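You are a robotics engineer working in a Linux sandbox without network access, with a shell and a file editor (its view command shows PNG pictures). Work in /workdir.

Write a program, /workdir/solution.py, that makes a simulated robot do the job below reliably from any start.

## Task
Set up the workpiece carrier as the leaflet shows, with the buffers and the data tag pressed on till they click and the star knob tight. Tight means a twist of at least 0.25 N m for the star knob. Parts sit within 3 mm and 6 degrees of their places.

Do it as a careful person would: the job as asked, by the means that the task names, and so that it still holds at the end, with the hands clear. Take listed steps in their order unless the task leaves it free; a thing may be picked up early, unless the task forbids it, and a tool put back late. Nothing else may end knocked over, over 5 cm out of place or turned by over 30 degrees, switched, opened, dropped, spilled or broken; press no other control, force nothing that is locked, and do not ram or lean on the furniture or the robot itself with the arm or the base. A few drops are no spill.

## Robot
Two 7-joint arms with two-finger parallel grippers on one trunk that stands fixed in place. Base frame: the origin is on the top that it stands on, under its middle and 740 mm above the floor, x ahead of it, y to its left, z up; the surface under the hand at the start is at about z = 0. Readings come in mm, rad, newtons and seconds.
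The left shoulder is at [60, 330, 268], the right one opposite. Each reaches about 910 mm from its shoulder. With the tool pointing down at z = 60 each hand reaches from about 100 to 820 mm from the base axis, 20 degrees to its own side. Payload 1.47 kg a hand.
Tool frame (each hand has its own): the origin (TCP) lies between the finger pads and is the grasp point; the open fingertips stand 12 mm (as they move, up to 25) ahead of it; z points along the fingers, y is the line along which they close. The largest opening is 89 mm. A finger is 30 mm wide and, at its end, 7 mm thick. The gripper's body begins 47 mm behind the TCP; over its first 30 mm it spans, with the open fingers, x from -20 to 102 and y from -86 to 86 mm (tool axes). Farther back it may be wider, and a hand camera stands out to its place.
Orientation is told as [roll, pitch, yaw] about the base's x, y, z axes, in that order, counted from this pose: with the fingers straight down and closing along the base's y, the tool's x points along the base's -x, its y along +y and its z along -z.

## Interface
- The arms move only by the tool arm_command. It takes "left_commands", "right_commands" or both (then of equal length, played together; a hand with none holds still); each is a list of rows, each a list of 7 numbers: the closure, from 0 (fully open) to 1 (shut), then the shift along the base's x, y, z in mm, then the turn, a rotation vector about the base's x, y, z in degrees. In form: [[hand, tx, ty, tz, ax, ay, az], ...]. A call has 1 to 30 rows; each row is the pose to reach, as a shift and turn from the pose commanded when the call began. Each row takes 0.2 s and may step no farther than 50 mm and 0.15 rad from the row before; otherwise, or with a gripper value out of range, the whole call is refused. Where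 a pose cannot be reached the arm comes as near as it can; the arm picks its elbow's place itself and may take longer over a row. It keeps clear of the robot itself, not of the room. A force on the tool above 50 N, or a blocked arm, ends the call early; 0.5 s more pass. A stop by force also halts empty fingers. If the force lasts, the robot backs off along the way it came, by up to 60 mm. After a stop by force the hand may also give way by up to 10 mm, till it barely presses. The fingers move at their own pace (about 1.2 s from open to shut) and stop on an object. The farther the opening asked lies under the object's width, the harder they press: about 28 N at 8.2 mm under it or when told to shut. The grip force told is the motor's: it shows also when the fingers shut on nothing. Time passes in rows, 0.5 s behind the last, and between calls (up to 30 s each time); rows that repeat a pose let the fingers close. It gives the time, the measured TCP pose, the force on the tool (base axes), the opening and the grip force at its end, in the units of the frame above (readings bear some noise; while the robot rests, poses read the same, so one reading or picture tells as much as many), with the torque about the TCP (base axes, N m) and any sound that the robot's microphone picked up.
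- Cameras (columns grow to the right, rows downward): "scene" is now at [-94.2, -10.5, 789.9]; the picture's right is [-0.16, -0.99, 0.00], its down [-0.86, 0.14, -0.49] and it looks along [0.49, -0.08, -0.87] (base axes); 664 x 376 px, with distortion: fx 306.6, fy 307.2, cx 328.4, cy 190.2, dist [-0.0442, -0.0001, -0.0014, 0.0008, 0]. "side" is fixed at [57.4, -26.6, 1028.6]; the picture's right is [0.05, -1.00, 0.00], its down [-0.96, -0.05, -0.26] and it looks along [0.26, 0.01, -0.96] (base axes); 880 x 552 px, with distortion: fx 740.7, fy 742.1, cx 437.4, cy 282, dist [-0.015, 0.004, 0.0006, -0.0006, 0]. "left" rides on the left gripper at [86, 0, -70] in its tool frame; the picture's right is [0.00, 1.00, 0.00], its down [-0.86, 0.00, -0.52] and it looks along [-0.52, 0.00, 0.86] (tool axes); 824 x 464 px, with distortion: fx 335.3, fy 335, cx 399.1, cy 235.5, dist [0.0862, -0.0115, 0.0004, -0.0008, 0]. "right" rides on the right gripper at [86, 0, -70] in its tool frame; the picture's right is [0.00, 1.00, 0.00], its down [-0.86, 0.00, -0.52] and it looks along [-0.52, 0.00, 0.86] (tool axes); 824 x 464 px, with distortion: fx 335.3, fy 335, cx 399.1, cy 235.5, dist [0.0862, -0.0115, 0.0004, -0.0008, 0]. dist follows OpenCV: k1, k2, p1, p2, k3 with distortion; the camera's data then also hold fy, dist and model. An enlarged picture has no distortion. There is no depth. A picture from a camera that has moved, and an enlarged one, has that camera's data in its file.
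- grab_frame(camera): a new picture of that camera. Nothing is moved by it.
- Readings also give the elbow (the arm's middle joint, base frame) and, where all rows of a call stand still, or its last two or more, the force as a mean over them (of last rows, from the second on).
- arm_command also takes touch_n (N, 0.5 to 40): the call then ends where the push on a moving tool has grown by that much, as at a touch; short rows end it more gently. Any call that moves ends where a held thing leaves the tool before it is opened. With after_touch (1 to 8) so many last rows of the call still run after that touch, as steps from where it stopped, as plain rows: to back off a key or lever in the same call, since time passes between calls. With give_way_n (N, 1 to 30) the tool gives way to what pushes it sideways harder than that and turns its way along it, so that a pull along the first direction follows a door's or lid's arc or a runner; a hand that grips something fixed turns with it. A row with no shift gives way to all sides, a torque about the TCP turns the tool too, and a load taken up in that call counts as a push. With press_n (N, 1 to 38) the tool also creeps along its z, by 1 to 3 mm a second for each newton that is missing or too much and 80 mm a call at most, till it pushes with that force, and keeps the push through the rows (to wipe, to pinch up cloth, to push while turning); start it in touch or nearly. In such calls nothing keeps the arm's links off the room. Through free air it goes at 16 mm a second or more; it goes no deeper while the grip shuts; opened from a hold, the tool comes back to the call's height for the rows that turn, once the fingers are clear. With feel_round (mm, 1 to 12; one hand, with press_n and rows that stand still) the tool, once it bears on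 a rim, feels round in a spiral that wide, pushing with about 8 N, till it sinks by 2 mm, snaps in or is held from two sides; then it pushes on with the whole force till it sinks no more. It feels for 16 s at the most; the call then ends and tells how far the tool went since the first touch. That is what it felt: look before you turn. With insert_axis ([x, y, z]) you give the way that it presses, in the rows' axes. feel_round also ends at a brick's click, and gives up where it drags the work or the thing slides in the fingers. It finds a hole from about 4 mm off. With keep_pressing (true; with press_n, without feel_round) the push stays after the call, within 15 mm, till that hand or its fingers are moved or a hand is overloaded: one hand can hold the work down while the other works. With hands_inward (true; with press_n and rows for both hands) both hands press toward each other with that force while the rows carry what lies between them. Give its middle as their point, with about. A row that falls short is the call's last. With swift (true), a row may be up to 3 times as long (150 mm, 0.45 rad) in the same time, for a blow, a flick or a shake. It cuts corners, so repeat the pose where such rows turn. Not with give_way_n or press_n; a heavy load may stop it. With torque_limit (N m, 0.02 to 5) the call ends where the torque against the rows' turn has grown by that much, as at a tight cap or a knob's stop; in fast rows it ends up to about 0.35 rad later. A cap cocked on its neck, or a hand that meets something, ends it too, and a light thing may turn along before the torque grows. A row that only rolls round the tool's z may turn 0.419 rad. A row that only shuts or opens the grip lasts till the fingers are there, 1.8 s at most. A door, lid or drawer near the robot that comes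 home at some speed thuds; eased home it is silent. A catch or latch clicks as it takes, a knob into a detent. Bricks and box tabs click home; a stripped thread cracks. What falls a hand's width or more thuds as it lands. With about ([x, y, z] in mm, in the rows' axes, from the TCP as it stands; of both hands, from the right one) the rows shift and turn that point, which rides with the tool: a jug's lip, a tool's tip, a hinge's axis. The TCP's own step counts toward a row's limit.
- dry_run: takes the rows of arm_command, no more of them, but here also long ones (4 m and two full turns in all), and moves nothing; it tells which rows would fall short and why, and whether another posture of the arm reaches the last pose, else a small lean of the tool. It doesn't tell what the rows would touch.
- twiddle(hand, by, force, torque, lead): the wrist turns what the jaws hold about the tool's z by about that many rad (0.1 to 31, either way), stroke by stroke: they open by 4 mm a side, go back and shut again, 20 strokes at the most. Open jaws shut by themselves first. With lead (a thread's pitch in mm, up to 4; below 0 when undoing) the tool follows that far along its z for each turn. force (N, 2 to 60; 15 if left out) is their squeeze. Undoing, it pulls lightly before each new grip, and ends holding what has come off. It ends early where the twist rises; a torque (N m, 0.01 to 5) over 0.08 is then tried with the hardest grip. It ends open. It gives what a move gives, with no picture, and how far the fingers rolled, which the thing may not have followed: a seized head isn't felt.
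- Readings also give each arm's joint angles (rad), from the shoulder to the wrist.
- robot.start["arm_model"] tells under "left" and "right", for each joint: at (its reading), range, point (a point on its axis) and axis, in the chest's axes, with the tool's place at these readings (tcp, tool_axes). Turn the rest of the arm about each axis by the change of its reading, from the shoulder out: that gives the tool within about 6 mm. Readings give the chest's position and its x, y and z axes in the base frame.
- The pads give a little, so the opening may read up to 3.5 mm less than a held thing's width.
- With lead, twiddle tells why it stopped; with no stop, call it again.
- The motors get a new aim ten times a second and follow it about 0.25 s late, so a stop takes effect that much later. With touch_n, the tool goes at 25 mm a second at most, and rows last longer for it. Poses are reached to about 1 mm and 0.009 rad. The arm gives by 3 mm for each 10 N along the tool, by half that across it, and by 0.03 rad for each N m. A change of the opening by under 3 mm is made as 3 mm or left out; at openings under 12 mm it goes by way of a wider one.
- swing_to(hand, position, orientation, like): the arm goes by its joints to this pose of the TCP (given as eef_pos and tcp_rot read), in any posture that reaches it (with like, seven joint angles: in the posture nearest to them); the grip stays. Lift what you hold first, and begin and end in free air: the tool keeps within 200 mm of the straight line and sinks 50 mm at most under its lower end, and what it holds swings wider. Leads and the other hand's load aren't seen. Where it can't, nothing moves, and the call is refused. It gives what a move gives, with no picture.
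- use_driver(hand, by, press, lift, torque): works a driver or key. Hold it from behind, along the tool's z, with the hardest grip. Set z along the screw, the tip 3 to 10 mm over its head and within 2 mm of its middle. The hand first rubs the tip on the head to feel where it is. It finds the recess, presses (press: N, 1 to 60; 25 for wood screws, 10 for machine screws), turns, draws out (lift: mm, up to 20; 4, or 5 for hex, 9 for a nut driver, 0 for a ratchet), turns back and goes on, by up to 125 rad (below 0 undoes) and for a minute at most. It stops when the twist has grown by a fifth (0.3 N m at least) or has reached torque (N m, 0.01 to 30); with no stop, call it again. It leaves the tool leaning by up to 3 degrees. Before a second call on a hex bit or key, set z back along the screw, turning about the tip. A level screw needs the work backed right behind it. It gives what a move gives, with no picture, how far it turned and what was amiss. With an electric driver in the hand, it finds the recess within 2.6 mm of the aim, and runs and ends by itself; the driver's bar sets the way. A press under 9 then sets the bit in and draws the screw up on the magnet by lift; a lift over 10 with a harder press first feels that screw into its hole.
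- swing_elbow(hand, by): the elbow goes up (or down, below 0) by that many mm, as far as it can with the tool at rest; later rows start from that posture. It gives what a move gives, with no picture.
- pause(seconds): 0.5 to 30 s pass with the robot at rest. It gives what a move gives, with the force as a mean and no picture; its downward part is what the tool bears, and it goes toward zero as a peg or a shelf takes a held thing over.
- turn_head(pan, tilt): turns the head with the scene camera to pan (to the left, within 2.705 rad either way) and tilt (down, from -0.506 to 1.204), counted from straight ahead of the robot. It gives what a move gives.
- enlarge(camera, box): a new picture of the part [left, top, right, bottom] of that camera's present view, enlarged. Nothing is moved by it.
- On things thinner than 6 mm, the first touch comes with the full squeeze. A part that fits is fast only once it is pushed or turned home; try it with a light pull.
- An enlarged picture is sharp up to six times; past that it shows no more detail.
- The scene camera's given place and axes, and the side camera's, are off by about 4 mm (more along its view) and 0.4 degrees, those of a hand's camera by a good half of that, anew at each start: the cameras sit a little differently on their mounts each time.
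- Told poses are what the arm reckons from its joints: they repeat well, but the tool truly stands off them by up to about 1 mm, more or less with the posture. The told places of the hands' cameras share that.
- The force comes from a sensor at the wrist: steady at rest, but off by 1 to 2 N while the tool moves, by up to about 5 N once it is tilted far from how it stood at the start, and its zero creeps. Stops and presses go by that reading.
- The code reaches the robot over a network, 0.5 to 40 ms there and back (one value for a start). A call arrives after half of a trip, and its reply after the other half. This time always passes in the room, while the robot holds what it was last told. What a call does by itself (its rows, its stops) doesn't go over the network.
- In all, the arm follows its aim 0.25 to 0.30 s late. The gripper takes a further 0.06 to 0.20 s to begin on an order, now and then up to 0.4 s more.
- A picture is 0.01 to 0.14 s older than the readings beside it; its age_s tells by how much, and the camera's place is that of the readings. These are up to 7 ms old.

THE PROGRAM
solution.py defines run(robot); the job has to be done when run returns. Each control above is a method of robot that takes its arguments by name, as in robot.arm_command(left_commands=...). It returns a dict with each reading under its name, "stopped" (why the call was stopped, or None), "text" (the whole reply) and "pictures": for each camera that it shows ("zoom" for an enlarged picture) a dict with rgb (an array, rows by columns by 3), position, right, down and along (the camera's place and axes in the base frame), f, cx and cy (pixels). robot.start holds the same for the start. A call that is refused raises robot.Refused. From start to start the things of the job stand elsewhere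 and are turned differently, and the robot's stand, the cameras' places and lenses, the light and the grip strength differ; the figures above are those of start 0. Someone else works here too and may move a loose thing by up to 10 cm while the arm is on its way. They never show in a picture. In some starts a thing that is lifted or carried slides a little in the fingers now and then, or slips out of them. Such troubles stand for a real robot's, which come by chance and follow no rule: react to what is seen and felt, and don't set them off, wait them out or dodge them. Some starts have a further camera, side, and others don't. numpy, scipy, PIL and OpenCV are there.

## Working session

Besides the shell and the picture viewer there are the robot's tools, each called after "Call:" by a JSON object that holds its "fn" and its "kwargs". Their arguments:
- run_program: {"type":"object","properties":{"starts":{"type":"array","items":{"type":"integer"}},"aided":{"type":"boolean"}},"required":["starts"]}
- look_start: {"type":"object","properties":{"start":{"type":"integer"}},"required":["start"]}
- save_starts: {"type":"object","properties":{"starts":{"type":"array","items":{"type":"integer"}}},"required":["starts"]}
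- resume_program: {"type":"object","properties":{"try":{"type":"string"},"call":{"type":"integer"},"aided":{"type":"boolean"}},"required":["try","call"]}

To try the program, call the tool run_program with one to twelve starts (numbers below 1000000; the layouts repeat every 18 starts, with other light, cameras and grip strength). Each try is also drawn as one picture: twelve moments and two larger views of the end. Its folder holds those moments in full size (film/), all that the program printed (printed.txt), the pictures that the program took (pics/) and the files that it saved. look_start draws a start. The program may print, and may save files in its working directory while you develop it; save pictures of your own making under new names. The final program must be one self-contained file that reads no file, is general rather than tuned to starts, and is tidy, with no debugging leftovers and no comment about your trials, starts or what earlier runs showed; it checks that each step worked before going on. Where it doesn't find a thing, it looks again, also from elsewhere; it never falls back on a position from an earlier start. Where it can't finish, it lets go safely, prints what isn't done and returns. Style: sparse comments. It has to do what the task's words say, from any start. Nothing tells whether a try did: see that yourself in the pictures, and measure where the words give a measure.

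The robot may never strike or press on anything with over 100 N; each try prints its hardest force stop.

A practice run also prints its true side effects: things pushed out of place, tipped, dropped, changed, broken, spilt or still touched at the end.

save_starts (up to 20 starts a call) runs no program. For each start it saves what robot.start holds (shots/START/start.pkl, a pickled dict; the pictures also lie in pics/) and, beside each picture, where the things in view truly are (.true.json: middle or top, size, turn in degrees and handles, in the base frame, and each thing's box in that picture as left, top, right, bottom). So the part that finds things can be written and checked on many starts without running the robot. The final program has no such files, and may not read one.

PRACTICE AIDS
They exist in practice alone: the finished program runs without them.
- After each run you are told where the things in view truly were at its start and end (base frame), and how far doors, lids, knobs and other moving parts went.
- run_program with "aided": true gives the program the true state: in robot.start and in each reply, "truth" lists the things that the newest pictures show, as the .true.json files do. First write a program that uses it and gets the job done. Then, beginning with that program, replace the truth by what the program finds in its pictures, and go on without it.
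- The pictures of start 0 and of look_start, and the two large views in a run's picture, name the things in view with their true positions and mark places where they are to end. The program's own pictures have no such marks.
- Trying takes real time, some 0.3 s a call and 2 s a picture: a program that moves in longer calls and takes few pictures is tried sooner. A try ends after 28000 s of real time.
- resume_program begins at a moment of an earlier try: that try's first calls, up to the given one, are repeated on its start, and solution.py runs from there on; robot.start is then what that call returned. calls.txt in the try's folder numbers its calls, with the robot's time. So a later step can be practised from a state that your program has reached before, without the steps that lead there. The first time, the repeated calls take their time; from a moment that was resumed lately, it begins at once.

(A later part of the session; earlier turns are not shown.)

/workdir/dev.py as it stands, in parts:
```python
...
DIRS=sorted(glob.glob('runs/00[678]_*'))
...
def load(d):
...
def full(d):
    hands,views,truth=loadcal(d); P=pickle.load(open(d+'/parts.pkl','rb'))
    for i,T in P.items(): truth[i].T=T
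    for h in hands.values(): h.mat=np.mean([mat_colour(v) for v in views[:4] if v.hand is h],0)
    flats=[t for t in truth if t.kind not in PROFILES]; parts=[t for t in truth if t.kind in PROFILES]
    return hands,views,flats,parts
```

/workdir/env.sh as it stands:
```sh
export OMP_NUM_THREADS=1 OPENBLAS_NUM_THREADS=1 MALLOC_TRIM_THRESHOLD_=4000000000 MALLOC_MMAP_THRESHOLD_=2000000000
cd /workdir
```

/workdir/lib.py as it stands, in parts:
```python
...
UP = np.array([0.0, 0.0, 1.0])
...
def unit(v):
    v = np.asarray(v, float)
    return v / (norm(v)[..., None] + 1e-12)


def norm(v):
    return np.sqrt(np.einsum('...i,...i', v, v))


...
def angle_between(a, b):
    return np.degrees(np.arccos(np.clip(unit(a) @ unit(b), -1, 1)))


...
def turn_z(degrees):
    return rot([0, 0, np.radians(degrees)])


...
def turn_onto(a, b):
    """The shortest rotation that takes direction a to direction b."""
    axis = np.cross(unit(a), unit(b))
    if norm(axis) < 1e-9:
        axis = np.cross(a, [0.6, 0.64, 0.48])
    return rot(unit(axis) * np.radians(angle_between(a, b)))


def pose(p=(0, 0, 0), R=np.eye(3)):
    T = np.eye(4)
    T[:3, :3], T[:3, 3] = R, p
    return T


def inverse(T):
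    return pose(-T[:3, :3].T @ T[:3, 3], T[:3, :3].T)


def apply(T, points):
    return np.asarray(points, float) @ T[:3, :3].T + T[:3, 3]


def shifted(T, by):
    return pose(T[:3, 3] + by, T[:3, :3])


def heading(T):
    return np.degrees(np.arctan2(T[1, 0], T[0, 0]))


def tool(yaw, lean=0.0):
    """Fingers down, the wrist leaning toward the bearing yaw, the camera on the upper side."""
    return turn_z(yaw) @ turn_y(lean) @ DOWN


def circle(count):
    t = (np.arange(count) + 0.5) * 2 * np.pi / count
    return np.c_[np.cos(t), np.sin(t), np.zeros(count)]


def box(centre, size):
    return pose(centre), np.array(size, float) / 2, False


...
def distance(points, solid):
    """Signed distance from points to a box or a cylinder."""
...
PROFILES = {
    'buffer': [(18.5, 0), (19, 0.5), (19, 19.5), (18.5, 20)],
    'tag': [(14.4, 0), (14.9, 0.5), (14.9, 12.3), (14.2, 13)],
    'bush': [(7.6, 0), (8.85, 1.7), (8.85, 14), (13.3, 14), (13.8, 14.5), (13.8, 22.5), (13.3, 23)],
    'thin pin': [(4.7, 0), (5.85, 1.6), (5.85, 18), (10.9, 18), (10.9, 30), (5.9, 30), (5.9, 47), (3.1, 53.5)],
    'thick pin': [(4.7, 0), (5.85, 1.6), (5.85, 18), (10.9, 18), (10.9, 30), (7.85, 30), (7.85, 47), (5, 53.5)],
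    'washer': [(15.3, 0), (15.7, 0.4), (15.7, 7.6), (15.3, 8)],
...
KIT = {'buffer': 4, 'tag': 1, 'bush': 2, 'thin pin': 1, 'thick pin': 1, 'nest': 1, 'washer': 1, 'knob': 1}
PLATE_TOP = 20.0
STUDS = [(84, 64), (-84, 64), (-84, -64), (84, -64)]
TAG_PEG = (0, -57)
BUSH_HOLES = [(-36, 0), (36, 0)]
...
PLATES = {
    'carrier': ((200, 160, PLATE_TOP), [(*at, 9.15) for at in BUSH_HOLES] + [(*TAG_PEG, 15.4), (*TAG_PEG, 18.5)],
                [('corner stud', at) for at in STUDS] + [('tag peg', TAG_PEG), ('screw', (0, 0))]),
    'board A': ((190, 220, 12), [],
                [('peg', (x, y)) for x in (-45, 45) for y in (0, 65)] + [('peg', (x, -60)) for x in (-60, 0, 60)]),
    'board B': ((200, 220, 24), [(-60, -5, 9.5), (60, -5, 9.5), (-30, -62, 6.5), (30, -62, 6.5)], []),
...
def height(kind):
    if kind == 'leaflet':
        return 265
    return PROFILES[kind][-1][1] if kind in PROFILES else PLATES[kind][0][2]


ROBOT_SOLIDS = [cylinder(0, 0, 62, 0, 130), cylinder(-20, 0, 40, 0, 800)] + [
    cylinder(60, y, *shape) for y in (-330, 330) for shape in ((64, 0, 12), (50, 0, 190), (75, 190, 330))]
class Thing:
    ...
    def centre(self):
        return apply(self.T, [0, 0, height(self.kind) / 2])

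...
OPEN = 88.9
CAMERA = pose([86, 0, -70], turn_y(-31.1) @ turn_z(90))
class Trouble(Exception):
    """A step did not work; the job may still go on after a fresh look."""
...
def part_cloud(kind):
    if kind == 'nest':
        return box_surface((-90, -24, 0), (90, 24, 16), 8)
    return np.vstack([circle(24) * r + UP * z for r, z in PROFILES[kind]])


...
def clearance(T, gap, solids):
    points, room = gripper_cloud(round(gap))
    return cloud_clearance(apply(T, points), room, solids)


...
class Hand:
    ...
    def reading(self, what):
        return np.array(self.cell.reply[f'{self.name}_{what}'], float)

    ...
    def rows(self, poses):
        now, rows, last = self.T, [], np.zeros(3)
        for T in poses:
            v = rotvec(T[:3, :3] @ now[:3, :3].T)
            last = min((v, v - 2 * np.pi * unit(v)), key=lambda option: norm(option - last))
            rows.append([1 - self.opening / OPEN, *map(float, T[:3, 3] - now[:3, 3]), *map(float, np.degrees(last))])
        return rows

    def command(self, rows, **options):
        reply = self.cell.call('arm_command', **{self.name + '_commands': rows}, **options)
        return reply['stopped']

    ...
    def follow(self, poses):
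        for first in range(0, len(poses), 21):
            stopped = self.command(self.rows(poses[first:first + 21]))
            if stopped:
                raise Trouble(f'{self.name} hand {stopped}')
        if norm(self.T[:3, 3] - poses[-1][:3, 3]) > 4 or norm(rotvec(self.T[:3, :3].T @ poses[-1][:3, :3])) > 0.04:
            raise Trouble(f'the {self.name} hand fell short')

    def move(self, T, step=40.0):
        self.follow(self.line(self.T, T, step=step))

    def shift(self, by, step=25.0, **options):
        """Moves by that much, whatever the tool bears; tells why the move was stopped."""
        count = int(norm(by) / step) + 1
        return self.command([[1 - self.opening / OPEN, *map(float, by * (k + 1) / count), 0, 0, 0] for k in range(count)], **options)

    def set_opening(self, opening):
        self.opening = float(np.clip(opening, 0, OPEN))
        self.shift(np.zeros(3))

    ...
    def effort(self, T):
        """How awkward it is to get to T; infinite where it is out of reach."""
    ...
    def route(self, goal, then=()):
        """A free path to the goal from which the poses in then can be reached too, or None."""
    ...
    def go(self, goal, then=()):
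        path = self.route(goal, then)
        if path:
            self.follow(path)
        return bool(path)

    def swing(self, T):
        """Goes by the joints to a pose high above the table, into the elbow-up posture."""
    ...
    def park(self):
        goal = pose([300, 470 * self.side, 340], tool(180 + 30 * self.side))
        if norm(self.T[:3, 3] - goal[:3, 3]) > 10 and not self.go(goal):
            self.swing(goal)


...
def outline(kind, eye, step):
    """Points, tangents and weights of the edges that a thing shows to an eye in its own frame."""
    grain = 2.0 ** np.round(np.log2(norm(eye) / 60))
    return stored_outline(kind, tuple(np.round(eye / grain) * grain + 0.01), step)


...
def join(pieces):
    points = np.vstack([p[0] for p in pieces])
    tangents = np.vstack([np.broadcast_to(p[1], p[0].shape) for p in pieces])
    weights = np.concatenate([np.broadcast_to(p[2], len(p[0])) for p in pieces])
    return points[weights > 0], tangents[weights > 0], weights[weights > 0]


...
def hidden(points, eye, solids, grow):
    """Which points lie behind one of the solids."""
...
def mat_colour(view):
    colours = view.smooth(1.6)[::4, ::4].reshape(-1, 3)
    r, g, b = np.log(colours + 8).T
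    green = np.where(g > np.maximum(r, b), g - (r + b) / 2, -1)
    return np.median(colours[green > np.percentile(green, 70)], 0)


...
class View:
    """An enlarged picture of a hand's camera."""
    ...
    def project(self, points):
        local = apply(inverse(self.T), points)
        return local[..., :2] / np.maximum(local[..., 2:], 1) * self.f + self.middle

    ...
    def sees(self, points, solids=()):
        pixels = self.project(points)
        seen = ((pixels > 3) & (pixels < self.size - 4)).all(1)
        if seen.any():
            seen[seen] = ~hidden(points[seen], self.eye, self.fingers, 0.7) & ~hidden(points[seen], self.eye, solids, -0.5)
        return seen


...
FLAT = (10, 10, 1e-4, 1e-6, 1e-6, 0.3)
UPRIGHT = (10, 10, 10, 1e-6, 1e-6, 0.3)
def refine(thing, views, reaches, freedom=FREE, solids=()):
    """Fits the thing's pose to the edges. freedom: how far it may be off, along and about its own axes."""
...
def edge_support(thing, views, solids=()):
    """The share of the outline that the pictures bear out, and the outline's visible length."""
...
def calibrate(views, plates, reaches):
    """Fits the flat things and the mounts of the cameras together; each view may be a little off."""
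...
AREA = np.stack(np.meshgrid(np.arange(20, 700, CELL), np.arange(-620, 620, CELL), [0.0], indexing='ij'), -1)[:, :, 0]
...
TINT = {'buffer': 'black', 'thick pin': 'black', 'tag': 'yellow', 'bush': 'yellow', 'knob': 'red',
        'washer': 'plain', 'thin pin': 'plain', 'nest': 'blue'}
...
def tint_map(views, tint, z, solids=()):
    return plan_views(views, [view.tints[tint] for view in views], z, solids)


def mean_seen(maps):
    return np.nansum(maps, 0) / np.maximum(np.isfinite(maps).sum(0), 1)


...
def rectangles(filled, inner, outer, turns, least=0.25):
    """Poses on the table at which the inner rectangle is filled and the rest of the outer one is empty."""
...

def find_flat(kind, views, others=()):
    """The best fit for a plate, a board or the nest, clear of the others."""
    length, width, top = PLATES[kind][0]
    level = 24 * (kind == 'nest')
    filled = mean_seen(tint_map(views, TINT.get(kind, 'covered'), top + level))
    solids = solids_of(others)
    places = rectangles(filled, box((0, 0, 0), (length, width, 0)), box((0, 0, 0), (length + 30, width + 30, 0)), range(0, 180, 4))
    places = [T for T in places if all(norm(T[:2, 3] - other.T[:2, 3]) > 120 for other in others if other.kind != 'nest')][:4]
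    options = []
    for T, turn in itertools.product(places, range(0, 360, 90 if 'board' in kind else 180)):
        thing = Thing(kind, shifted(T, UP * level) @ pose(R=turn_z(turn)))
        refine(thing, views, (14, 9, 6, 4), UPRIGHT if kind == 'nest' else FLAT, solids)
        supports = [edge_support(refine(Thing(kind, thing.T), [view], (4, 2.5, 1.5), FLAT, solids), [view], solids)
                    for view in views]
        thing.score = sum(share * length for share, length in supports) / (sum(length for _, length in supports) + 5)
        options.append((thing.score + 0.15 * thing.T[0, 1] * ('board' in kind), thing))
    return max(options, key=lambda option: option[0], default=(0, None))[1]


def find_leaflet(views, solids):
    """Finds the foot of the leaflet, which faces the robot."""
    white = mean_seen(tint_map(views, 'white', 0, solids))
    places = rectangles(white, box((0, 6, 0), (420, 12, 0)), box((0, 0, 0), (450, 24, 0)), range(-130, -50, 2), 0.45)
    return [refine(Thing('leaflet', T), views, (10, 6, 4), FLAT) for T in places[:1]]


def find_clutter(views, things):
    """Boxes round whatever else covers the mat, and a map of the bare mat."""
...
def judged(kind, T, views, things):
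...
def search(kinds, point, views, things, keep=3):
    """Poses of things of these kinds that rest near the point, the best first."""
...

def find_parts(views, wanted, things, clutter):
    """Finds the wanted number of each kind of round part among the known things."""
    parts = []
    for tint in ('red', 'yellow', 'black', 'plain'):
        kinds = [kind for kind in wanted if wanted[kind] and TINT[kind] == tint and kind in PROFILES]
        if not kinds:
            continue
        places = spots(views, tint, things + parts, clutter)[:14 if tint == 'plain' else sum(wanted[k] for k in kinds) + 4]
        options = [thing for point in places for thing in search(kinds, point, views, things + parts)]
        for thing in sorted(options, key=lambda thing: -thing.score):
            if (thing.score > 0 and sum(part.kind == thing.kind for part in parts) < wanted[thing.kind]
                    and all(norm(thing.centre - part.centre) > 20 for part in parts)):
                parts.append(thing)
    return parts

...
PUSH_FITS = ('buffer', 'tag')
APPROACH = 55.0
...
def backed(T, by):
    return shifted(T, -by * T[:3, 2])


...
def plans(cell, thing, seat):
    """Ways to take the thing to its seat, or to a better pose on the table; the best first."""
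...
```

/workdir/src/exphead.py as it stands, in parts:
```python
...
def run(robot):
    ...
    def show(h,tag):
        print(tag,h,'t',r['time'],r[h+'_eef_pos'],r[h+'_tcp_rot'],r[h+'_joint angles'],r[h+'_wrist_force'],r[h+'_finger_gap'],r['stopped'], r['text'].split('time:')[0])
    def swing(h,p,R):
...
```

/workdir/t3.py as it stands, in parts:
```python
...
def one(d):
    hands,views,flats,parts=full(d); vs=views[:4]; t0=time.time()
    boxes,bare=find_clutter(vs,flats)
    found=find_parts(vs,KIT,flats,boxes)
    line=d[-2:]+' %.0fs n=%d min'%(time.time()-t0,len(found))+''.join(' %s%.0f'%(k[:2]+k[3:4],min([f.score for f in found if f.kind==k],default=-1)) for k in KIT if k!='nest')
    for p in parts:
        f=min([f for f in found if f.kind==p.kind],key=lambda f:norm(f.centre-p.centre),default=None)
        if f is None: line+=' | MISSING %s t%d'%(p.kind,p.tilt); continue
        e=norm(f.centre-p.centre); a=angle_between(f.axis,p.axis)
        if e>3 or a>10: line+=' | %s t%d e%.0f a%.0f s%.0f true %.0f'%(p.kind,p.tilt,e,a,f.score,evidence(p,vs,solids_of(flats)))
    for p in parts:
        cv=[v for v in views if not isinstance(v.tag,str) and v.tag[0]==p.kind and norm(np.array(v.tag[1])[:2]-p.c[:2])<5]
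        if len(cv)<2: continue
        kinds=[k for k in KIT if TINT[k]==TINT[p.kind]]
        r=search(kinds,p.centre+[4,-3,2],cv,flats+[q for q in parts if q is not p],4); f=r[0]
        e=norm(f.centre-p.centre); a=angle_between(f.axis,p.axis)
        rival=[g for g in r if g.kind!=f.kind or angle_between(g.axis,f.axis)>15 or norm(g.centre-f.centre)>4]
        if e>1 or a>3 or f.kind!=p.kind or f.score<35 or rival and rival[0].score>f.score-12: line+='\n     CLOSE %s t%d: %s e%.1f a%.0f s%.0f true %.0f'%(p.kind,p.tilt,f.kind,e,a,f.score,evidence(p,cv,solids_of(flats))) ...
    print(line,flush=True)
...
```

```bash
cd /workdir && . env.sh && python3 - <<'EOF'
s=open('/workdir/src/e_finding.py').read()
i=s.index('def find_flat'); j=s.index('def find_leaflet')
s=s[:i]+'''def find_flat(kind, views, others, likely_heading=None):
    """The best fit for the carrier, a board or the nest, clear of the others; None if there is none."""
    length, width, top = PLATES[kind][0]
    solids, options = solids_of(others), []
    for level in (0, 30) if kind == 'nest' else (0,):
        places = rectangles(mean_seen(tint_map(views, TINT.get(kind, 'covered'), top + level)),
                            box((0, 0, 0), (length, width, 0)), box((0, 0, 0), (length + 30, width + 30, 0)), range(0, 180, 4))
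        places = [T for T in places if all(norm(T[:2, 3] - other.T[:2, 3]) > 120 for other in others if other.kind != 'nest')]
        for T, turn in itertools.product(places[:4], range(0, 360, 90 if 'board' in kind else 180)):
            thing = Thing(kind, shifted(T, UP * level) @ pose(R=turn_z(turn)))
            refine(thing, views, (14, 9, 6, 4), UPRIGHT if kind == 'nest' else FLAT, solids)
            share, length_seen = np.transpose([edge_support(refine(Thing(kind, thing.T), [view], (4, 2.5, 1.5), FLAT, solids), [view], solids)
                                               for view in views])
            thing.score = share @ length_seen / (length_seen.sum() + 5)
            if thing.score > 0.25:
                likely = 0 if likely_heading is None else 0.15 * np.cos(np.radians(heading(thing.T) - likely_heading))
                options.append((thing.score + likely, thing))
    return max(options, key=lambda option: option[0], default=(0, None))[1]


'''+s[j:]
s=s.replace("def find_parts(views, wanted, things, clutter):","def find_parts(views, wanted, things, clutter, ruled_out):")
s=s.replace('''                    and all(norm(thing.centre - part.centre) > 20 for part in parts)):''','''                    and all(norm(thing.centre - other.centre) > 20 for other in parts + [t for t in ruled_out if t.kind == thing.kind])):''')
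s+='''

def settle(thing, views, solids):
    """Takes a thing that nearly stands or lies for one that does so exactly, and fits it again."""
    nearest = 90 * round(thing.tilt / 90)
    freedom = (5, 5, 5, 0.1, 0.1, 0.3)
    if abs(thing.tilt - nearest) < (3 if thing.kind == 'nest' else 7):
        axis = unit(thing.axis * ([1, 1, 0] if nearest == 90 else UP))
        thing.T = pose(thing.centre - axis * height(thing.kind) / 2, turn_onto(thing.axis, axis) @ thing.T[:3, :3])
        freedom = freedom if nearest == 90 else UPRIGHT
    return refine(thing, views, (1.5, 1, 0.8), freedom, solids)
'''
open('/workdir/src/e_finding.py','w').write(s)
s=open('/workdir/t3.py').read().replace("find_parts(vs,KIT,flats,boxes)","find_parts(vs,KIT,flats,boxes,[])"); open('/workdir/t3.py','w').write(s)
EOF
cat > src/g_cell.py <<'EOF'

# ---------------------------------------------------------------- looking

# Poses from which a hand sees its half of the table: x, y, z, bearing and lean; each round looks from elsewhere.
SURVEYS = [((335, 290, 380, 180, 19), (255, 135, 390, 0, 12)),
           ((345, 400, 385, 180, 24), (290, 140, 390, 0, 5)),
           ((330, 170, 385, 180, 22), (300, 380, 390, 0, 10))]


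def zoom_box(T, point, zoom):
    """The part of a hand camera's picture that lies round the point."""
    local = apply(inverse(T @ CAMERA), point)
    ray = local[:2] / local[2]
    half = np.array([412, 232]) / zoom
    middle = np.clip([399, 235] + 335 * ray * (1 + 0.08 * ray @ ray), half, [824, 464] - half)
    return [int(value) for value in np.r_[middle - half, middle + half]]


def view_pose(eye, point, yaw):
    """A pose of the tool whose camera, at eye, has the point well clear of the fingers; None if it would not."""
    sight = turn_z(-yaw) @ (point - eye)
    R = tool(yaw, np.clip(23 - np.degrees(np.arctan2(sight[0], -sight[2])), 0, 55))
    T = pose(eye - R @ CAMERA[:3, 3], R)
    x, y, z = apply(inverse(T @ CAMERA), point)
    return T if abs(x) < 0.7 * z and -0.45 * z < y < 0.02 * z else None


class Cell:
    """The robot and what it knows of the things on the table."""

    def __init__(self, robot):
        self.robot, self.reply = robot, robot.start
        self.things, self.clutter, self.ruled_out = [], [], []
        self.bare = None
        self.calibrated = False
        self.hands = Hand(self, 'left'), Hand(self, 'right')

    def call(self, name, **arguments):
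        self.reply = getattr(self.robot, name)(**arguments)
        return self.reply

    def first(self, kind):
        return next((thing for thing in self.things if thing.kind == kind), None)

    def others(self, but=None):
        return [thing for thing in self.things if thing is not but and all(thing is not hand.held for hand in self.hands)]

    def solids(self, but=None):
        return ROBOT_SOLIDS + self.clutter + solids_of(self.others(but))

    def fitted(self):
        return [thing for thing in self.things if thing.seat is not None]

    def bare_mat(self, but):
        bare = self.bare.copy()
        for solid in solids_of(thing for thing in self.others(but) if thing.kind in KIT):
            bare &= distance(AREA * [1, 1, 0] + UP * solid[0][2, 3], solid) > 0
        return bare

    def move_carrier(self, T):
        self.first('carrier').T = T
        for thing in self.fitted():
            thing.T = T @ thing.seat

    def use(self, hand):
        for other in self.hands:
            if other is not hand:
                other.park()

    def picture(self, hand, box):
        reply = self.robot.enlarge(camera=hand.name, box=box)
        return View(reply['pictures']['zoom'], hand, hand.T, hand.gap)

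    def close_up(self, hand, point, zoom):
        return self.picture(hand, zoom_box(hand.T, point, zoom))

    def look(self, hand, point, zoom, earlier=(), high=250, out=140, yaws=(180, 135, 225, 90, 270)):
        """Goes and takes a picture of the point, from another side than the earlier ones; None if it cannot."""
        options, solids = [], self.solids()
        for bearing in circle(12):
            eye = point * [1, 1, 0] + out * bearing + UP * high
            if any(angle_between(bearing, (view.eye - point) * [1, 1, 0]) < 80 for view in earlier):
                continue
            blocked = hidden(point + circle(8) * 12, eye, [s for s in solids if distance(point, s) > 3], 0).mean()
            for T in (view_pose(eye, point, yaw) for yaw in yaws):
                if T is not None and clearance(T, OPEN, solids) > 20:
                    options.append((hand.effort(T) + 2 * blocked, T))
        for cost, T in sorted(options, key=lambda option: option[0])[:6]:
            if np.isfinite(cost) and hand.go(T):
                return self.close_up(hand, point, zoom)
        return None

    def overview(self, poses):
        views = []
        for hand in self.hands:
            for x, y, z, yaw, lean in poses:
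                T = pose([x, y * hand.side, z], tool(yaw, lean))
                if not (self.calibrated or views[-1:] and views[-1].hand is hand) or not hand.go(T):
                    hand.swing(T)
                views.append(self.picture(hand, [100, 0, 700, 338]))
            if hand.mat is None:
                hand.mat = np.mean([mat_colour(view) for view in views[-len(poses):]], 0)
            hand.park()
        return views

    def survey(self, attempt):
        """Looks over the whole table and finds everything that is not yet fitted."""
        views = self.overview(SURVEYS[attempt % len(SURVEYS)])
        fitted, before = self.fitted(), self.first('carrier')
        flats = []
        for kind in ('nest', 'carrier', 'board B', 'board A'):
            likely = -90 if 'board' in kind else heading(before.T) if kind == 'carrier' and before else None
            if all(thing.kind != kind for thing in fitted):
                flats += filter(None, [find_flat(kind, views, flats, likely)])
        plates = [thing for thing in flats if thing.kind != 'nest']
        if len(plates) < 3:
            raise Trouble('the carrier or a board is not in sight')
        self.things = flats + fitted
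        self.things += find_leaflet(views, solids_of(flats))
        self.move_carrier(self.first('carrier').T)
        if not self.calibrated:
            calibrate(views + self.carrier_views(), plates, (8, 6, 4, 3, 2, 1.5, 1))
            self.calibrated = True
        for thing in flats:
            refine(thing, views, (5, 3, 2, 1.5), UPRIGHT if thing.kind == 'nest' else FLAT, self.solids(but=thing))
        self.move_carrier(self.first('carrier').T)
        self.clutter, self.bare = find_clutter(views, self.things)
        wanted = {kind: count - sum(thing.kind == kind for thing in fitted) for kind, count in KIT.items()}
        self.things += find_parts(views, wanted, self.things, self.clutter, self.ruled_out)

    def carrier_views(self):
        middle, views = apply(self.first('carrier').T, UP * PLATE_TOP), []
        for hand in self.hands:
            own = []
            for yaws in ((180,), (90 * hand.side, 60 * hand.side)):
                own += filter(None, [self.look(hand, middle, 1.2, own, 270, 80, yaws)])
            views += own
            hand.park()
        return views

    def inspect(self, thing):
        """Looks at a loose thing from two sides and corrects its pose."""
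        hand = max(self.hands, key=lambda hand: hand.side * thing.centre[1])
        self.use(hand)
        views, others = [], self.others(but=thing)
        for _ in range(2):
            views += filter(None, [self.look(hand, thing.centre, 1.4 if thing.kind == 'nest' else 2.6, views)])
        if thing.kind == 'nest':
            options = [refine(Thing('nest', thing.T @ pose(R=turn_z(turn))), views, (8, 5, 3, 2, 1)) for turn in (0, 180)]
            for option in options:
                option.score = 100 * (edge_support(option, views)[0] - 0.25)
        else:
            alike = [kind for kind in KIT if TINT[kind] == TINT[thing.kind]]
            options = search(alike, thing.centre, views, others, 4) + [judged(thing.kind, thing.T, views, others)]
        best = max(options, key=lambda option: option.score)
        log('inspect', thing.kind, thing.centre, len(views), [(o.kind, round(o.tilt), round(o.score)) for o in sorted(options, key=lambda o: -o.score)[:4]]) #DEV
        if best.kind != thing.kind or best.score < 20:
            self.ruled_out.append(thing)
            raise Trouble(f'the {thing.kind} is not where it was seen')
        thing.T = settle(best, views, solids_of(others)).T
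        log_views('inspect', views, [thing], thing.centre) #DEV
        return views
EOF
cat > src/h_job.py <<'EOF'

# ---------------------------------------------------------------- the job

# The leaflet's steps: the part and its seat on the carrier.
STEPS = ([('buffer', (*at, PLATE_TOP)) for at in STUDS] + [('tag', (*TAG_PEG, PLATE_TOP))]
         + [('bush', (*at, 6)) for at in BUSH_HOLES]
         + [('thin pin', (*BUSH_HOLES[0], 11)), ('thick pin', (*BUSH_HOLES[1], 11))]
         + [('nest', (0, 0, 41)), ('washer', (0, 0, 57)), ('knob', (0, 0, 65))])
# How high above its seat a part meets its post or hole.
MEETS = {'buffer': 15, 'tag': 9, 'bush': 14, 'thin pin': 18, 'thick pin': 18, 'nest': 36, 'washer': 20, 'knob': 12}
HOVER = 10


def holds(hand, width):
    return width - 4.5 < hand.gap < width + 2.5


def pick(cell, thing, plan, path, views):
    hand = plan.hand
    hand.opening = plan.opening
    hand.follow(path)
    view = cell.close_up(hand, thing.centre, 1.3 if thing.kind == 'nest' else 2.5)
    solids, before = cell.solids(but=thing), thing.T
    alone = refine(Thing(thing.kind, before), [view], (3, 2, 1), (2, 2, 0.5, 0.01, 0.01, 0.03), solids)
    share, length = edge_support(alone, [view], solids)
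    log('pregrasp', round(share, 2), round(length), alone.centre - thing.centre) #DEV
    log_views('pregrasp', [view], [alone], thing.centre) #DEV
    if share < 0.25 and length > 30:
        raise Trouble(f'the {thing.kind} has moved')
    settle(thing, views + [view], solids)
    goal = thing.T @ inverse(before) @ plan.pick
    log('  shift', thing.centre - apply(before, UP * height(thing.kind) / 2), thing.centre, round(thing.tilt, 1)) #DEV
    hand.move(backed(goal, 22))
    hand.shift(goal[:3, 3] - hand.T[:3, 3], step=4, touch_n=7)
    short = (goal[:3, 3] - hand.T[:3, 3]) @ goal[:3, 2]
    log('  down', goal[:3, 3] - hand.T[:3, 3], cell.reply['stopped'], hand.reading('wrist_force')) #DEV
    if short > 2.5:
        raise Trouble(f'the fingers met something beside the {thing.kind}')
    if cell.reply['stopped']:
        hand.shift(-1.0 * goal[:3, 2])
    hand.set_opening(plan.grip.width - 9)
    log('  shut', hand.gap, plan.grip.width, hand.reading('wrist_force'), hand.reading('gripper_force')) #DEV
    if not holds(hand, plan.grip.width):
        raise Trouble(f'the {thing.kind} is not between the fingers')
    hand.held, hand.grip = thing, inverse(shifted(plan.grip.T, plan.grip.T[:3, :3] @ apply(inverse(goal), hand.T[:3, 3]) * [1, 0, 1]))
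    stopped = hand.shift(UP * (MEETS[thing.kind] + 15 if thing.seat is None else 40), step=12)
    if stopped or not holds(hand, plan.grip.width):
        raise Trouble(f'the {thing.kind} did not come along')


def let_go(hand, opening):
    thing = hand.held
    if thing:
        thing.T = hand.T @ hand.grip
    hand.set_opening(opening)
    hand.held = None
    hand.shift(-APPROACH * hand.T[:3, 2])


def carry(hand, goal, then, width):
    if not hand.go(goal, then):
        raise Trouble(f'there is no way to carry the {hand.held.kind}')
    if not holds(hand, width):
        raise Trouble(f'the {hand.held.kind} slipped out')


def set_down(plan):
    hand = plan.hand
    carry(hand, shifted(plan.place, UP * 25), [plan.place], plan.grip.width)
    hand.shift(-UP * 15)
    hand.shift(plan.place[:3, 3] - hand.T[:3, 3] - 3 * UP, step=1.5, touch_n=3)
    log('set down', plan.place[:3, 3] - hand.T[:3, 3], hand.cell.reply['stopped'], hand.reading('wrist_force')) #DEV
    let_go(hand, plan.grip.width + 10)


def track_carrier(cell, view, solids):
    """The carrier's pose as this view shows it."""
    carrier = refine(Thing('carrier', cell.first('carrier').T), [view], (4, 2.5, 1.5, 1, 0.8), FLAT, solids)
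    share, length = edge_support(carrier, [view], solids)
    log('carrier', round(share, 2), round(length), carrier.T[:3, 3] - cell.first('carrier').T[:3, 3], round(heading(carrier.T) - heading(cell.first('carrier').T), 2)) #DEV
    if share < 0.3:
        raise Trouble('the carrier has moved')
    cell.move_carrier(carrier.T)
    return carrier.T


def aim(cell, hand, seat):
    """Measures the held part and the carrier in one picture; gives the tool's pose with the part in its seat."""
    part = hand.held
    part.T = hand.T @ hand.grip
    view = cell.close_up(hand, part.centre, 1.3)
    refine(part, [view], (5, 3, 2, 1.3, 0.8), (2, 0.3, 2, 0.002, 0.004, 0.004 if part.kind in PLATES else 0.1))
    share, length = edge_support(part, [view])
    log('in hand', round(share, 2), round(length), (inverse(hand.T) @ part.T - hand.grip)[:3, 3], round(part.tilt, 1)) #DEV
    log_views('aim', [view], [part, cell.first('carrier')]) #DEV
    if share < 0.2:
        raise Trouble(f'the {part.kind} has shifted in the fingers')
    hand.grip = inverse(hand.T) @ part.T
    seat = track_carrier(cell, view, cell.solids(but=cell.first('carrier')) + part.solids()) @ seat
    if part.kind in PROFILES:
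        seat = pose(seat[:3, 3], turn_onto(part.axis, UP) @ part.T[:3, :3])
    return seat @ inverse(hand.grip)


def lower(hand, goal, force):
    """Lowers the held part toward the goal for as long as it slides on; gives the height that is left."""
    left = hand.T[2, 3] - goal[2, 3]
    for _ in range(5):
        stopped = hand.shift(-UP * (left + 1.5), step=1.6, touch_n=force)
        before, left = left, hand.T[2, 3] - goal[2, 3]
        log('  lower', hand.T[:3, 3] - goal[:3, 3], stopped, hand.reading('wrist_force'), sounds(hand.cell.reply)) #DEV
        if not stopped or left < 1.5 or before - left < 0.7:
            break
    return left


def insert(cell, hand, goal):
    kind = hand.held.kind
    above = shifted(goal, UP * (MEETS[kind] + 3))
    hand.move(above)
    log('  above', above[:3, 3] - hand.T[:3, 3]) #DEV
    if norm(above[:2, 3] - hand.T[:2, 3]) > 0.3:
        hand.move(above)
        log('  above', above[:3, 3] - hand.T[:3, 3]) #DEV
    left = lower(hand, goal, 6)
    if left > MEETS[kind] - 4 and kind != 'knob':
        hand.command(hand.rows([hand.T] * 3), press_n=10, feel_round=3, insert_axis=[0, 0, -1])
        log('  feel', cell.reply['text'][-400:]) #DEV
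        left = lower(hand, goal, 6)
    return left


def press_home(cell, hand, goal):
    hand.shift(-UP * (hand.T[2, 3] - goal[2, 3] + 11), step=1.5, touch_n=33)
    log('  press', hand.T[:3, 3] - goal[:3, 3], cell.reply['text'][:900]) #DEV


def screw_on(cell, hand):
    for _ in range(4):
        cell.call('twiddle', hand=hand.name, by=31, force=25, torque=0.4, lead=1.25)
        log('  twiddle', cell.reply['text'][:1200]) #DEV
        if 'twist' in cell.reply['text']:
            break
    hand.opening = hand.gap


def check_seat(cell, hand, thing, seat):
    """Looks whether the part sits in its seat."""
    point = apply(cell.first('carrier').T @ seat, UP * height(thing.kind))
    view = cell.close_up(hand, point, 1.3) if angle_between((hand.T @ CAMERA)[:3, 3] - point, UP) > 18 else cell.look(hand, point, 1.6)
    solids = cell.solids(but=thing)
    home = track_carrier(cell, view, [s for s in solids if s[1][0] < 99] + thing.solids()) @ seat
    options = [refine(Thing(thing.kind, home @ pose(R=turn_z(spin))), [view], (3, 2, 1.2, 0.8), (0.1, 0.1, 5, 0.001, 0.001, 0.3), solids)
               for spin in ((0, 15, 30, 45) if thing.kind == 'knob' else (0,))]
    share, seen = max(((edge_support(option, [view], solids)[0], option) for option in options), key=lambda pair: pair[0])
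    log('seat', thing.kind, round(share, 2), seen.T[:3, 3] - home[:3, 3], round(seen.tilt, 1)) #DEV
    log_views('seat', [view], [seen, cell.first('carrier')]) #DEV
    if share < 0.35 or abs(seen.T[2, 3] - home[2, 3]) > 2.5:
        raise Trouble(f'the {thing.kind} is not in its seat')
    thing.seat, thing.T = seat, home


def fit(cell, plan, seat):
    hand, thing = plan.hand, plan.hand.held
    hover = shifted(plan.place, UP * (MEETS[thing.kind] + HOVER))
    carry(hand, hover, [plan.place], plan.grip.width)
    goal = aim(cell, hand, seat)
    insert(cell, hand, goal)
    if thing.kind in PUSH_FITS:
        press_home(cell, hand, goal)
    if thing.kind == 'knob':
        screw_on(cell, hand)
    let_go(hand, plan.grip.width + (14 if thing.kind == 'knob' else 6))
    check_seat(cell, hand, thing, seat)


def handle(cell, thing, seat):
    """Takes the thing to its seat, or one stage nearer to upright."""
    views = cell.inspect(thing)
    for plan in itertools.islice(plans(cell, thing, cell.first('carrier').T @ seat), 12):
        cell.use(plan.hand)
        plan.hand.opening = plan.opening
        lifted = shifted(plan.pick, UP * 30)
        path = plan.hand.route(backed(plan.pick, APPROACH), [plan.pick, lifted])
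        log('plan', plan.hand.name, round(plan.cost, 2), 'lean', plan.grip.lean, 'width', plan.grip.width, plan.opening, 'final', plan.final, 'path', bool(path), plan.pick[:3, 2], plan.place[:3, 3]) #DEV
        if path:
            pick(cell, thing, plan, path, views)
            return fit(cell, plan, seat) if plan.final else set_down(plan)
    raise Trouble(f'the {thing.kind} cannot be grasped')


def recover(cell):
    for hand in cell.hands:
        if hand.held and hand.gap > hand.opening + 3:
            hand.shift(-UP * 200, step=8, touch_n=4)
        if hand.held or hand.T[2, 3] < 110:
            let_go(hand, min(hand.gap + 10, OPEN))


def do_step(cell, kind, seat):
    troubles, stale = 0, not cell.things
    for _ in range(14):
        try:
            if stale:
                cell.survey(troubles)
                log_things(cell) #DEV
                stale = False
            loose = [thing for thing in cell.things if thing.kind == kind and thing.seat is None]
            if not loose:
                raise Trouble(f'no {kind} is in sight')
            thing = min(loose, key=lambda thing: thing.tilt // 10 * 1000 - thing.score)
            handle(cell, thing, seat)
            if thing.seat is not None:
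                cell.ruled_out = []
                return True
        except Trouble as trouble:
            print(f'{trouble}; looking again')
            log('TROUBLE', trouble) #DEV
            recover(cell)
            troubles, stale = troubles + 1, True
            if troubles > 3:
                break
    return False


def run(robot):
    cell = Cell(robot)
    log_start(cell) #DEV
    for hand in cell.hands:
        hand.move(pose([min(hand.T[0, 3], 400), hand.T[1, 3], 380], hand.T[:3, :3]))
    for number, (kind, at) in enumerate(STEPS):
        log('=== step', number, kind) #DEV
        if not do_step(cell, kind, pose(at)):
            print('not done:', ', '.join(kind for kind, _ in STEPS[number:]))
            break
    for hand in cell.hands:
        hand.park()
EOF
cat > src/x_log.py <<'EOF'

import time as _time
_LOG = dict(cell=None, n=0, t0=_time.time())
np.set_printoptions(precision=2, suppress=True, linewidth=200)
def log(*a):
    c = _LOG['cell']
    with open('log.txt', 'a') as f:
        print('%6.1f' % (c.reply['time'] if c else 0), *[x if not isinstance(x, str) else x.replace('\n', ' / ') for x in a], file=f)
def sounds(reply):
    return [l for l in reply['text'].split('\n') if 'sound' in l.lower() or 'click' in l or 'thud' in l]
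def log_start(cell):
    _LOG['cell'] = cell
def log_things(cell):
    for t in cell.things: log('   thing', t.kind, t.centre, round(t.tilt), round(heading(t.T)), round(t.score, 2))
def log_views(tag, views, things, centre=None):
    for view in views:
        im = np.ascontiguousarray(view.rgb[..., ::-1]).copy()
        _LOG['n'] += 1
        for t in things:
            pts = apply(t.T, outline(t.kind, apply(inverse(t.T), view.eye), 2.0)[0]); pts = pts[view.sees(pts)]
            for u in view.project(pts): cv2.circle(im, tuple(np.round(u * 16).astype(int).tolist()), 14, (255, 0, 255), -1, cv2.LINE_AA, 4)
        cv2.imwrite('o%03d_%s_%s.jpg' % (_LOG['n'], tag, things[0].kind.replace(' ', '')), im)
EOF
cat > build.sh <<'EOF'
#!/bin/bash
# build.sh lib -> lib.py ; build.sh dev [FILE..] -> solution.py with logging ; build.sh final -> clean solution.py
cd /workdir
cat src/[a-h]_*.py | grep -v '#DEV$' > lib.py
if [ "$1" = dev ]; then shift; cat src/[a-h]_*.py src/x_log.py "$@" > solution.py; python3 -c "import solution"; fi
if [ "$1" = final ]; then cp lib.py solution.py; python3 -c "import solution"; fi
EOF
./build.sh lib
cat > t5.py <<'EOF'
from dev import *
from multiprocessing import Pool
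class R:
    start=pickle.load(open('shots/0/start.pkl','rb'))
    class Refused(Exception): pass
    def dry_run(s,**k): return {'text':'ok'}
def one(d):
    hands,views,flats,parts=full(d); cell=Cell(R()); cell.things=flats+parts; cell.reply=dict(cell.reply)
    for h in cell.hands:
        cell.reply[h.name+'_eef_pos']=[300,200*h.side,200]; cell.reply[h.name+'_tcp_rot']=[0,0,np.pi]; cell.reply[h.name+'_joint angles']=[0]*7
    cell.clutter,cell.bare=find_clutter(views[:4],flats); C=cell.first('carrier').T; out=d[-2:]
    for kind,at in STEPS:
        t=min([t for t in cell.things if t.kind==kind and t.seat is None],key=lambda t:t.tilt); settle(t,[],[]); line=''; t0=time.time(); odd=False
        for k in range(5):
            p=next(plans(cell,t,C@pose(at)),None)
            if p is None: line+=' t%d NONE'%t.tilt; odd=True; break
            line+=' t%d>[%s c%.1f w%.0f+%d b%d lean%d %s]'%(t.tilt,p.hand.name[0],p.cost,p.grip.width,p.opening-p.grip.width,p.grip.lean,angle_between(p.pick[:3,2],-UP)*np.sign(p.pick[2,0]),'seat' if p.final else p.place[:2,3].round())
            odd|=p.cost>3.5
            if p.final: break
            t.T=p.place@inverse(p.grip.T); a=t.axis*([1,1,0] if 45<t.tilt<135 else UP); t.T=pose(t.T[:3,3],turn_onto(t.axis,a)@t.T[:3,:3]); t.T[2,3]-=apply(t.T,part_cloud(kind))[:,2].min()
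        t.seat=pose(at); t.T=C@t.seat
        if odd or time.time()-t0>8: out+='\n   %s %.0fs%s'%(kind,time.time()-t0,line)
    print(out,flush=True)
if __name__=='__main__': Pool(2,maxtasksperchild=1).map(one,[d for d in DIRS if len(sys.argv)<2 or d[-2:] in sys.argv[1:]],1)
EOF
time python3 t5.py 11 22
```

```text
22
   buffer 109s t0>[l c2.1 w38+10 b0 lean0 seat]
   buffer 33s t0>[l c1.4 w38+10 b0 lean0 seat]
   buffer 46s t0>[l c1.4 w38+10 b0 lean0 seat]
   buffer 51s t23>[l c2.3 w38+10 b10 lean-14 seat]
   tag 57s t0>[l c3.1 w30+9 b-10 lean-10 seat]
   bush 61s t121>[r c17.0 w28+10 b120 lean-7 [  71. -140.]] t89>[r c14.2 w28+10 b-30 lean59 [  95. -140.]] t0>[r c4.0 w28+10 b-20 lean-20 seat]
   bush 7s t179 NONE
   thin pin 17s t90 NONE
   thick pin 15s t89>[r c9.7 w16+5 b-40 lean51 seat]
   washer 13s t43>[l c4.2 w31+10 b0 lean43 seat]
   knob 11s t0>[l c3.2 w38+10 b0 lean0 seat]
11
   buffer 40s t0>[l c1.7 w38+10 b0 lean0 seat]
   buffer 43s t0>[l c1.7 w38+10 b0 lean0 seat]
   buffer 24s t0>[l c1.4 w38+10 b0 lean0 seat]
   buffer 51s t39>[l c3.1 w38+10 b-10 lean29 seat]
   tag 84s t89>[l c20.0 w30+9 b-90 lean-14 [400.  65.]] t89>[l c10.5 w30+9 b60 lean-29 [400.  73.]] t0>[l c1.6 w30+9 b0 lean0 seat]
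   bush 10s t0>[r c2.1 w28+10 b0 lean0 seat]
   bush 39s t67>[r c8.2 w28+10 b40 lean-27 [400. -92.]] t0>[r c2.4 w28+10 b0 lean0 seat]
   thin pin 131s t0>[r c3.3 w12+10 b-30 lean-30 seat]
   thick pin 14s t89>[r c7.6 w16+10 b-40 lean51 seat]
   washer 11s t44>[l c4.6 w31+10 b0 lean44 seat]
   knob 42s t179>[l c15.1 w18+10 b150 lean-29 [400.  89.]] t89>[l c8.9 w38+10 b60 lean-29 [400.  76.]] t0>[l c1.7 w38+10 b0 lean0 seat]
real	8m11.469s
user	15m9.326s
sys	0m1.184s
```

```bash
cd /workdir && ls && wc -l src/* && cat build.sh env.sh
```

```text
build.sh
calall.py
colstat.py
dev.py
env.sh
fitdims.py
fitknob.py
fitparts.py
lib.py
mont.py
pics
runs
shots
show.py
solution.py
src
start0
t1.py
t2.py
t3.py
t4.py
t5.py
v
   120 src/a_geometry.py
   112 src/b_things.py
   251 src/c_motion.py
   345 src/d_vision.py
   267 src/e_finding.py
    60 src/exp1.py
    58 src/exp2.py
    34 src/exp3.py
    40 src/exphead.py
   163 src/f_planning.py
   162 src/g_cell.py
   237 src/h_job.py
    29 src/kin0.py
   282 src/old_d_vision_named.txt
    77 src/x_collect.py
    22 src/x_log.py
  2259 total
#!/bin/bash
# build.sh lib -> lib.py ; build.sh dev [FILE..] -> solution.py with logging ; build.sh final -> clean solution.py
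cd /workdir
cat src/[a-h]_*.py | grep -v '#DEV$' > lib.py
if [ "$1" = dev ]; then shift; cat src/[a-h]_*.py src/x_log.py "$@" > solution.py; python3 -c "import solution"; fi
if [ "$1" = final ]; then cp lib.py solution.py; python3 -c "import solution"; fi
export OMP_NUM_THREADS=1 OPENBLAS_NUM_THREADS=1 MALLOC_TRIM_THRESHOLD_=4000000000 MALLOC_MMAP_THRESHOLD_=2000000000
cd /workdir
```

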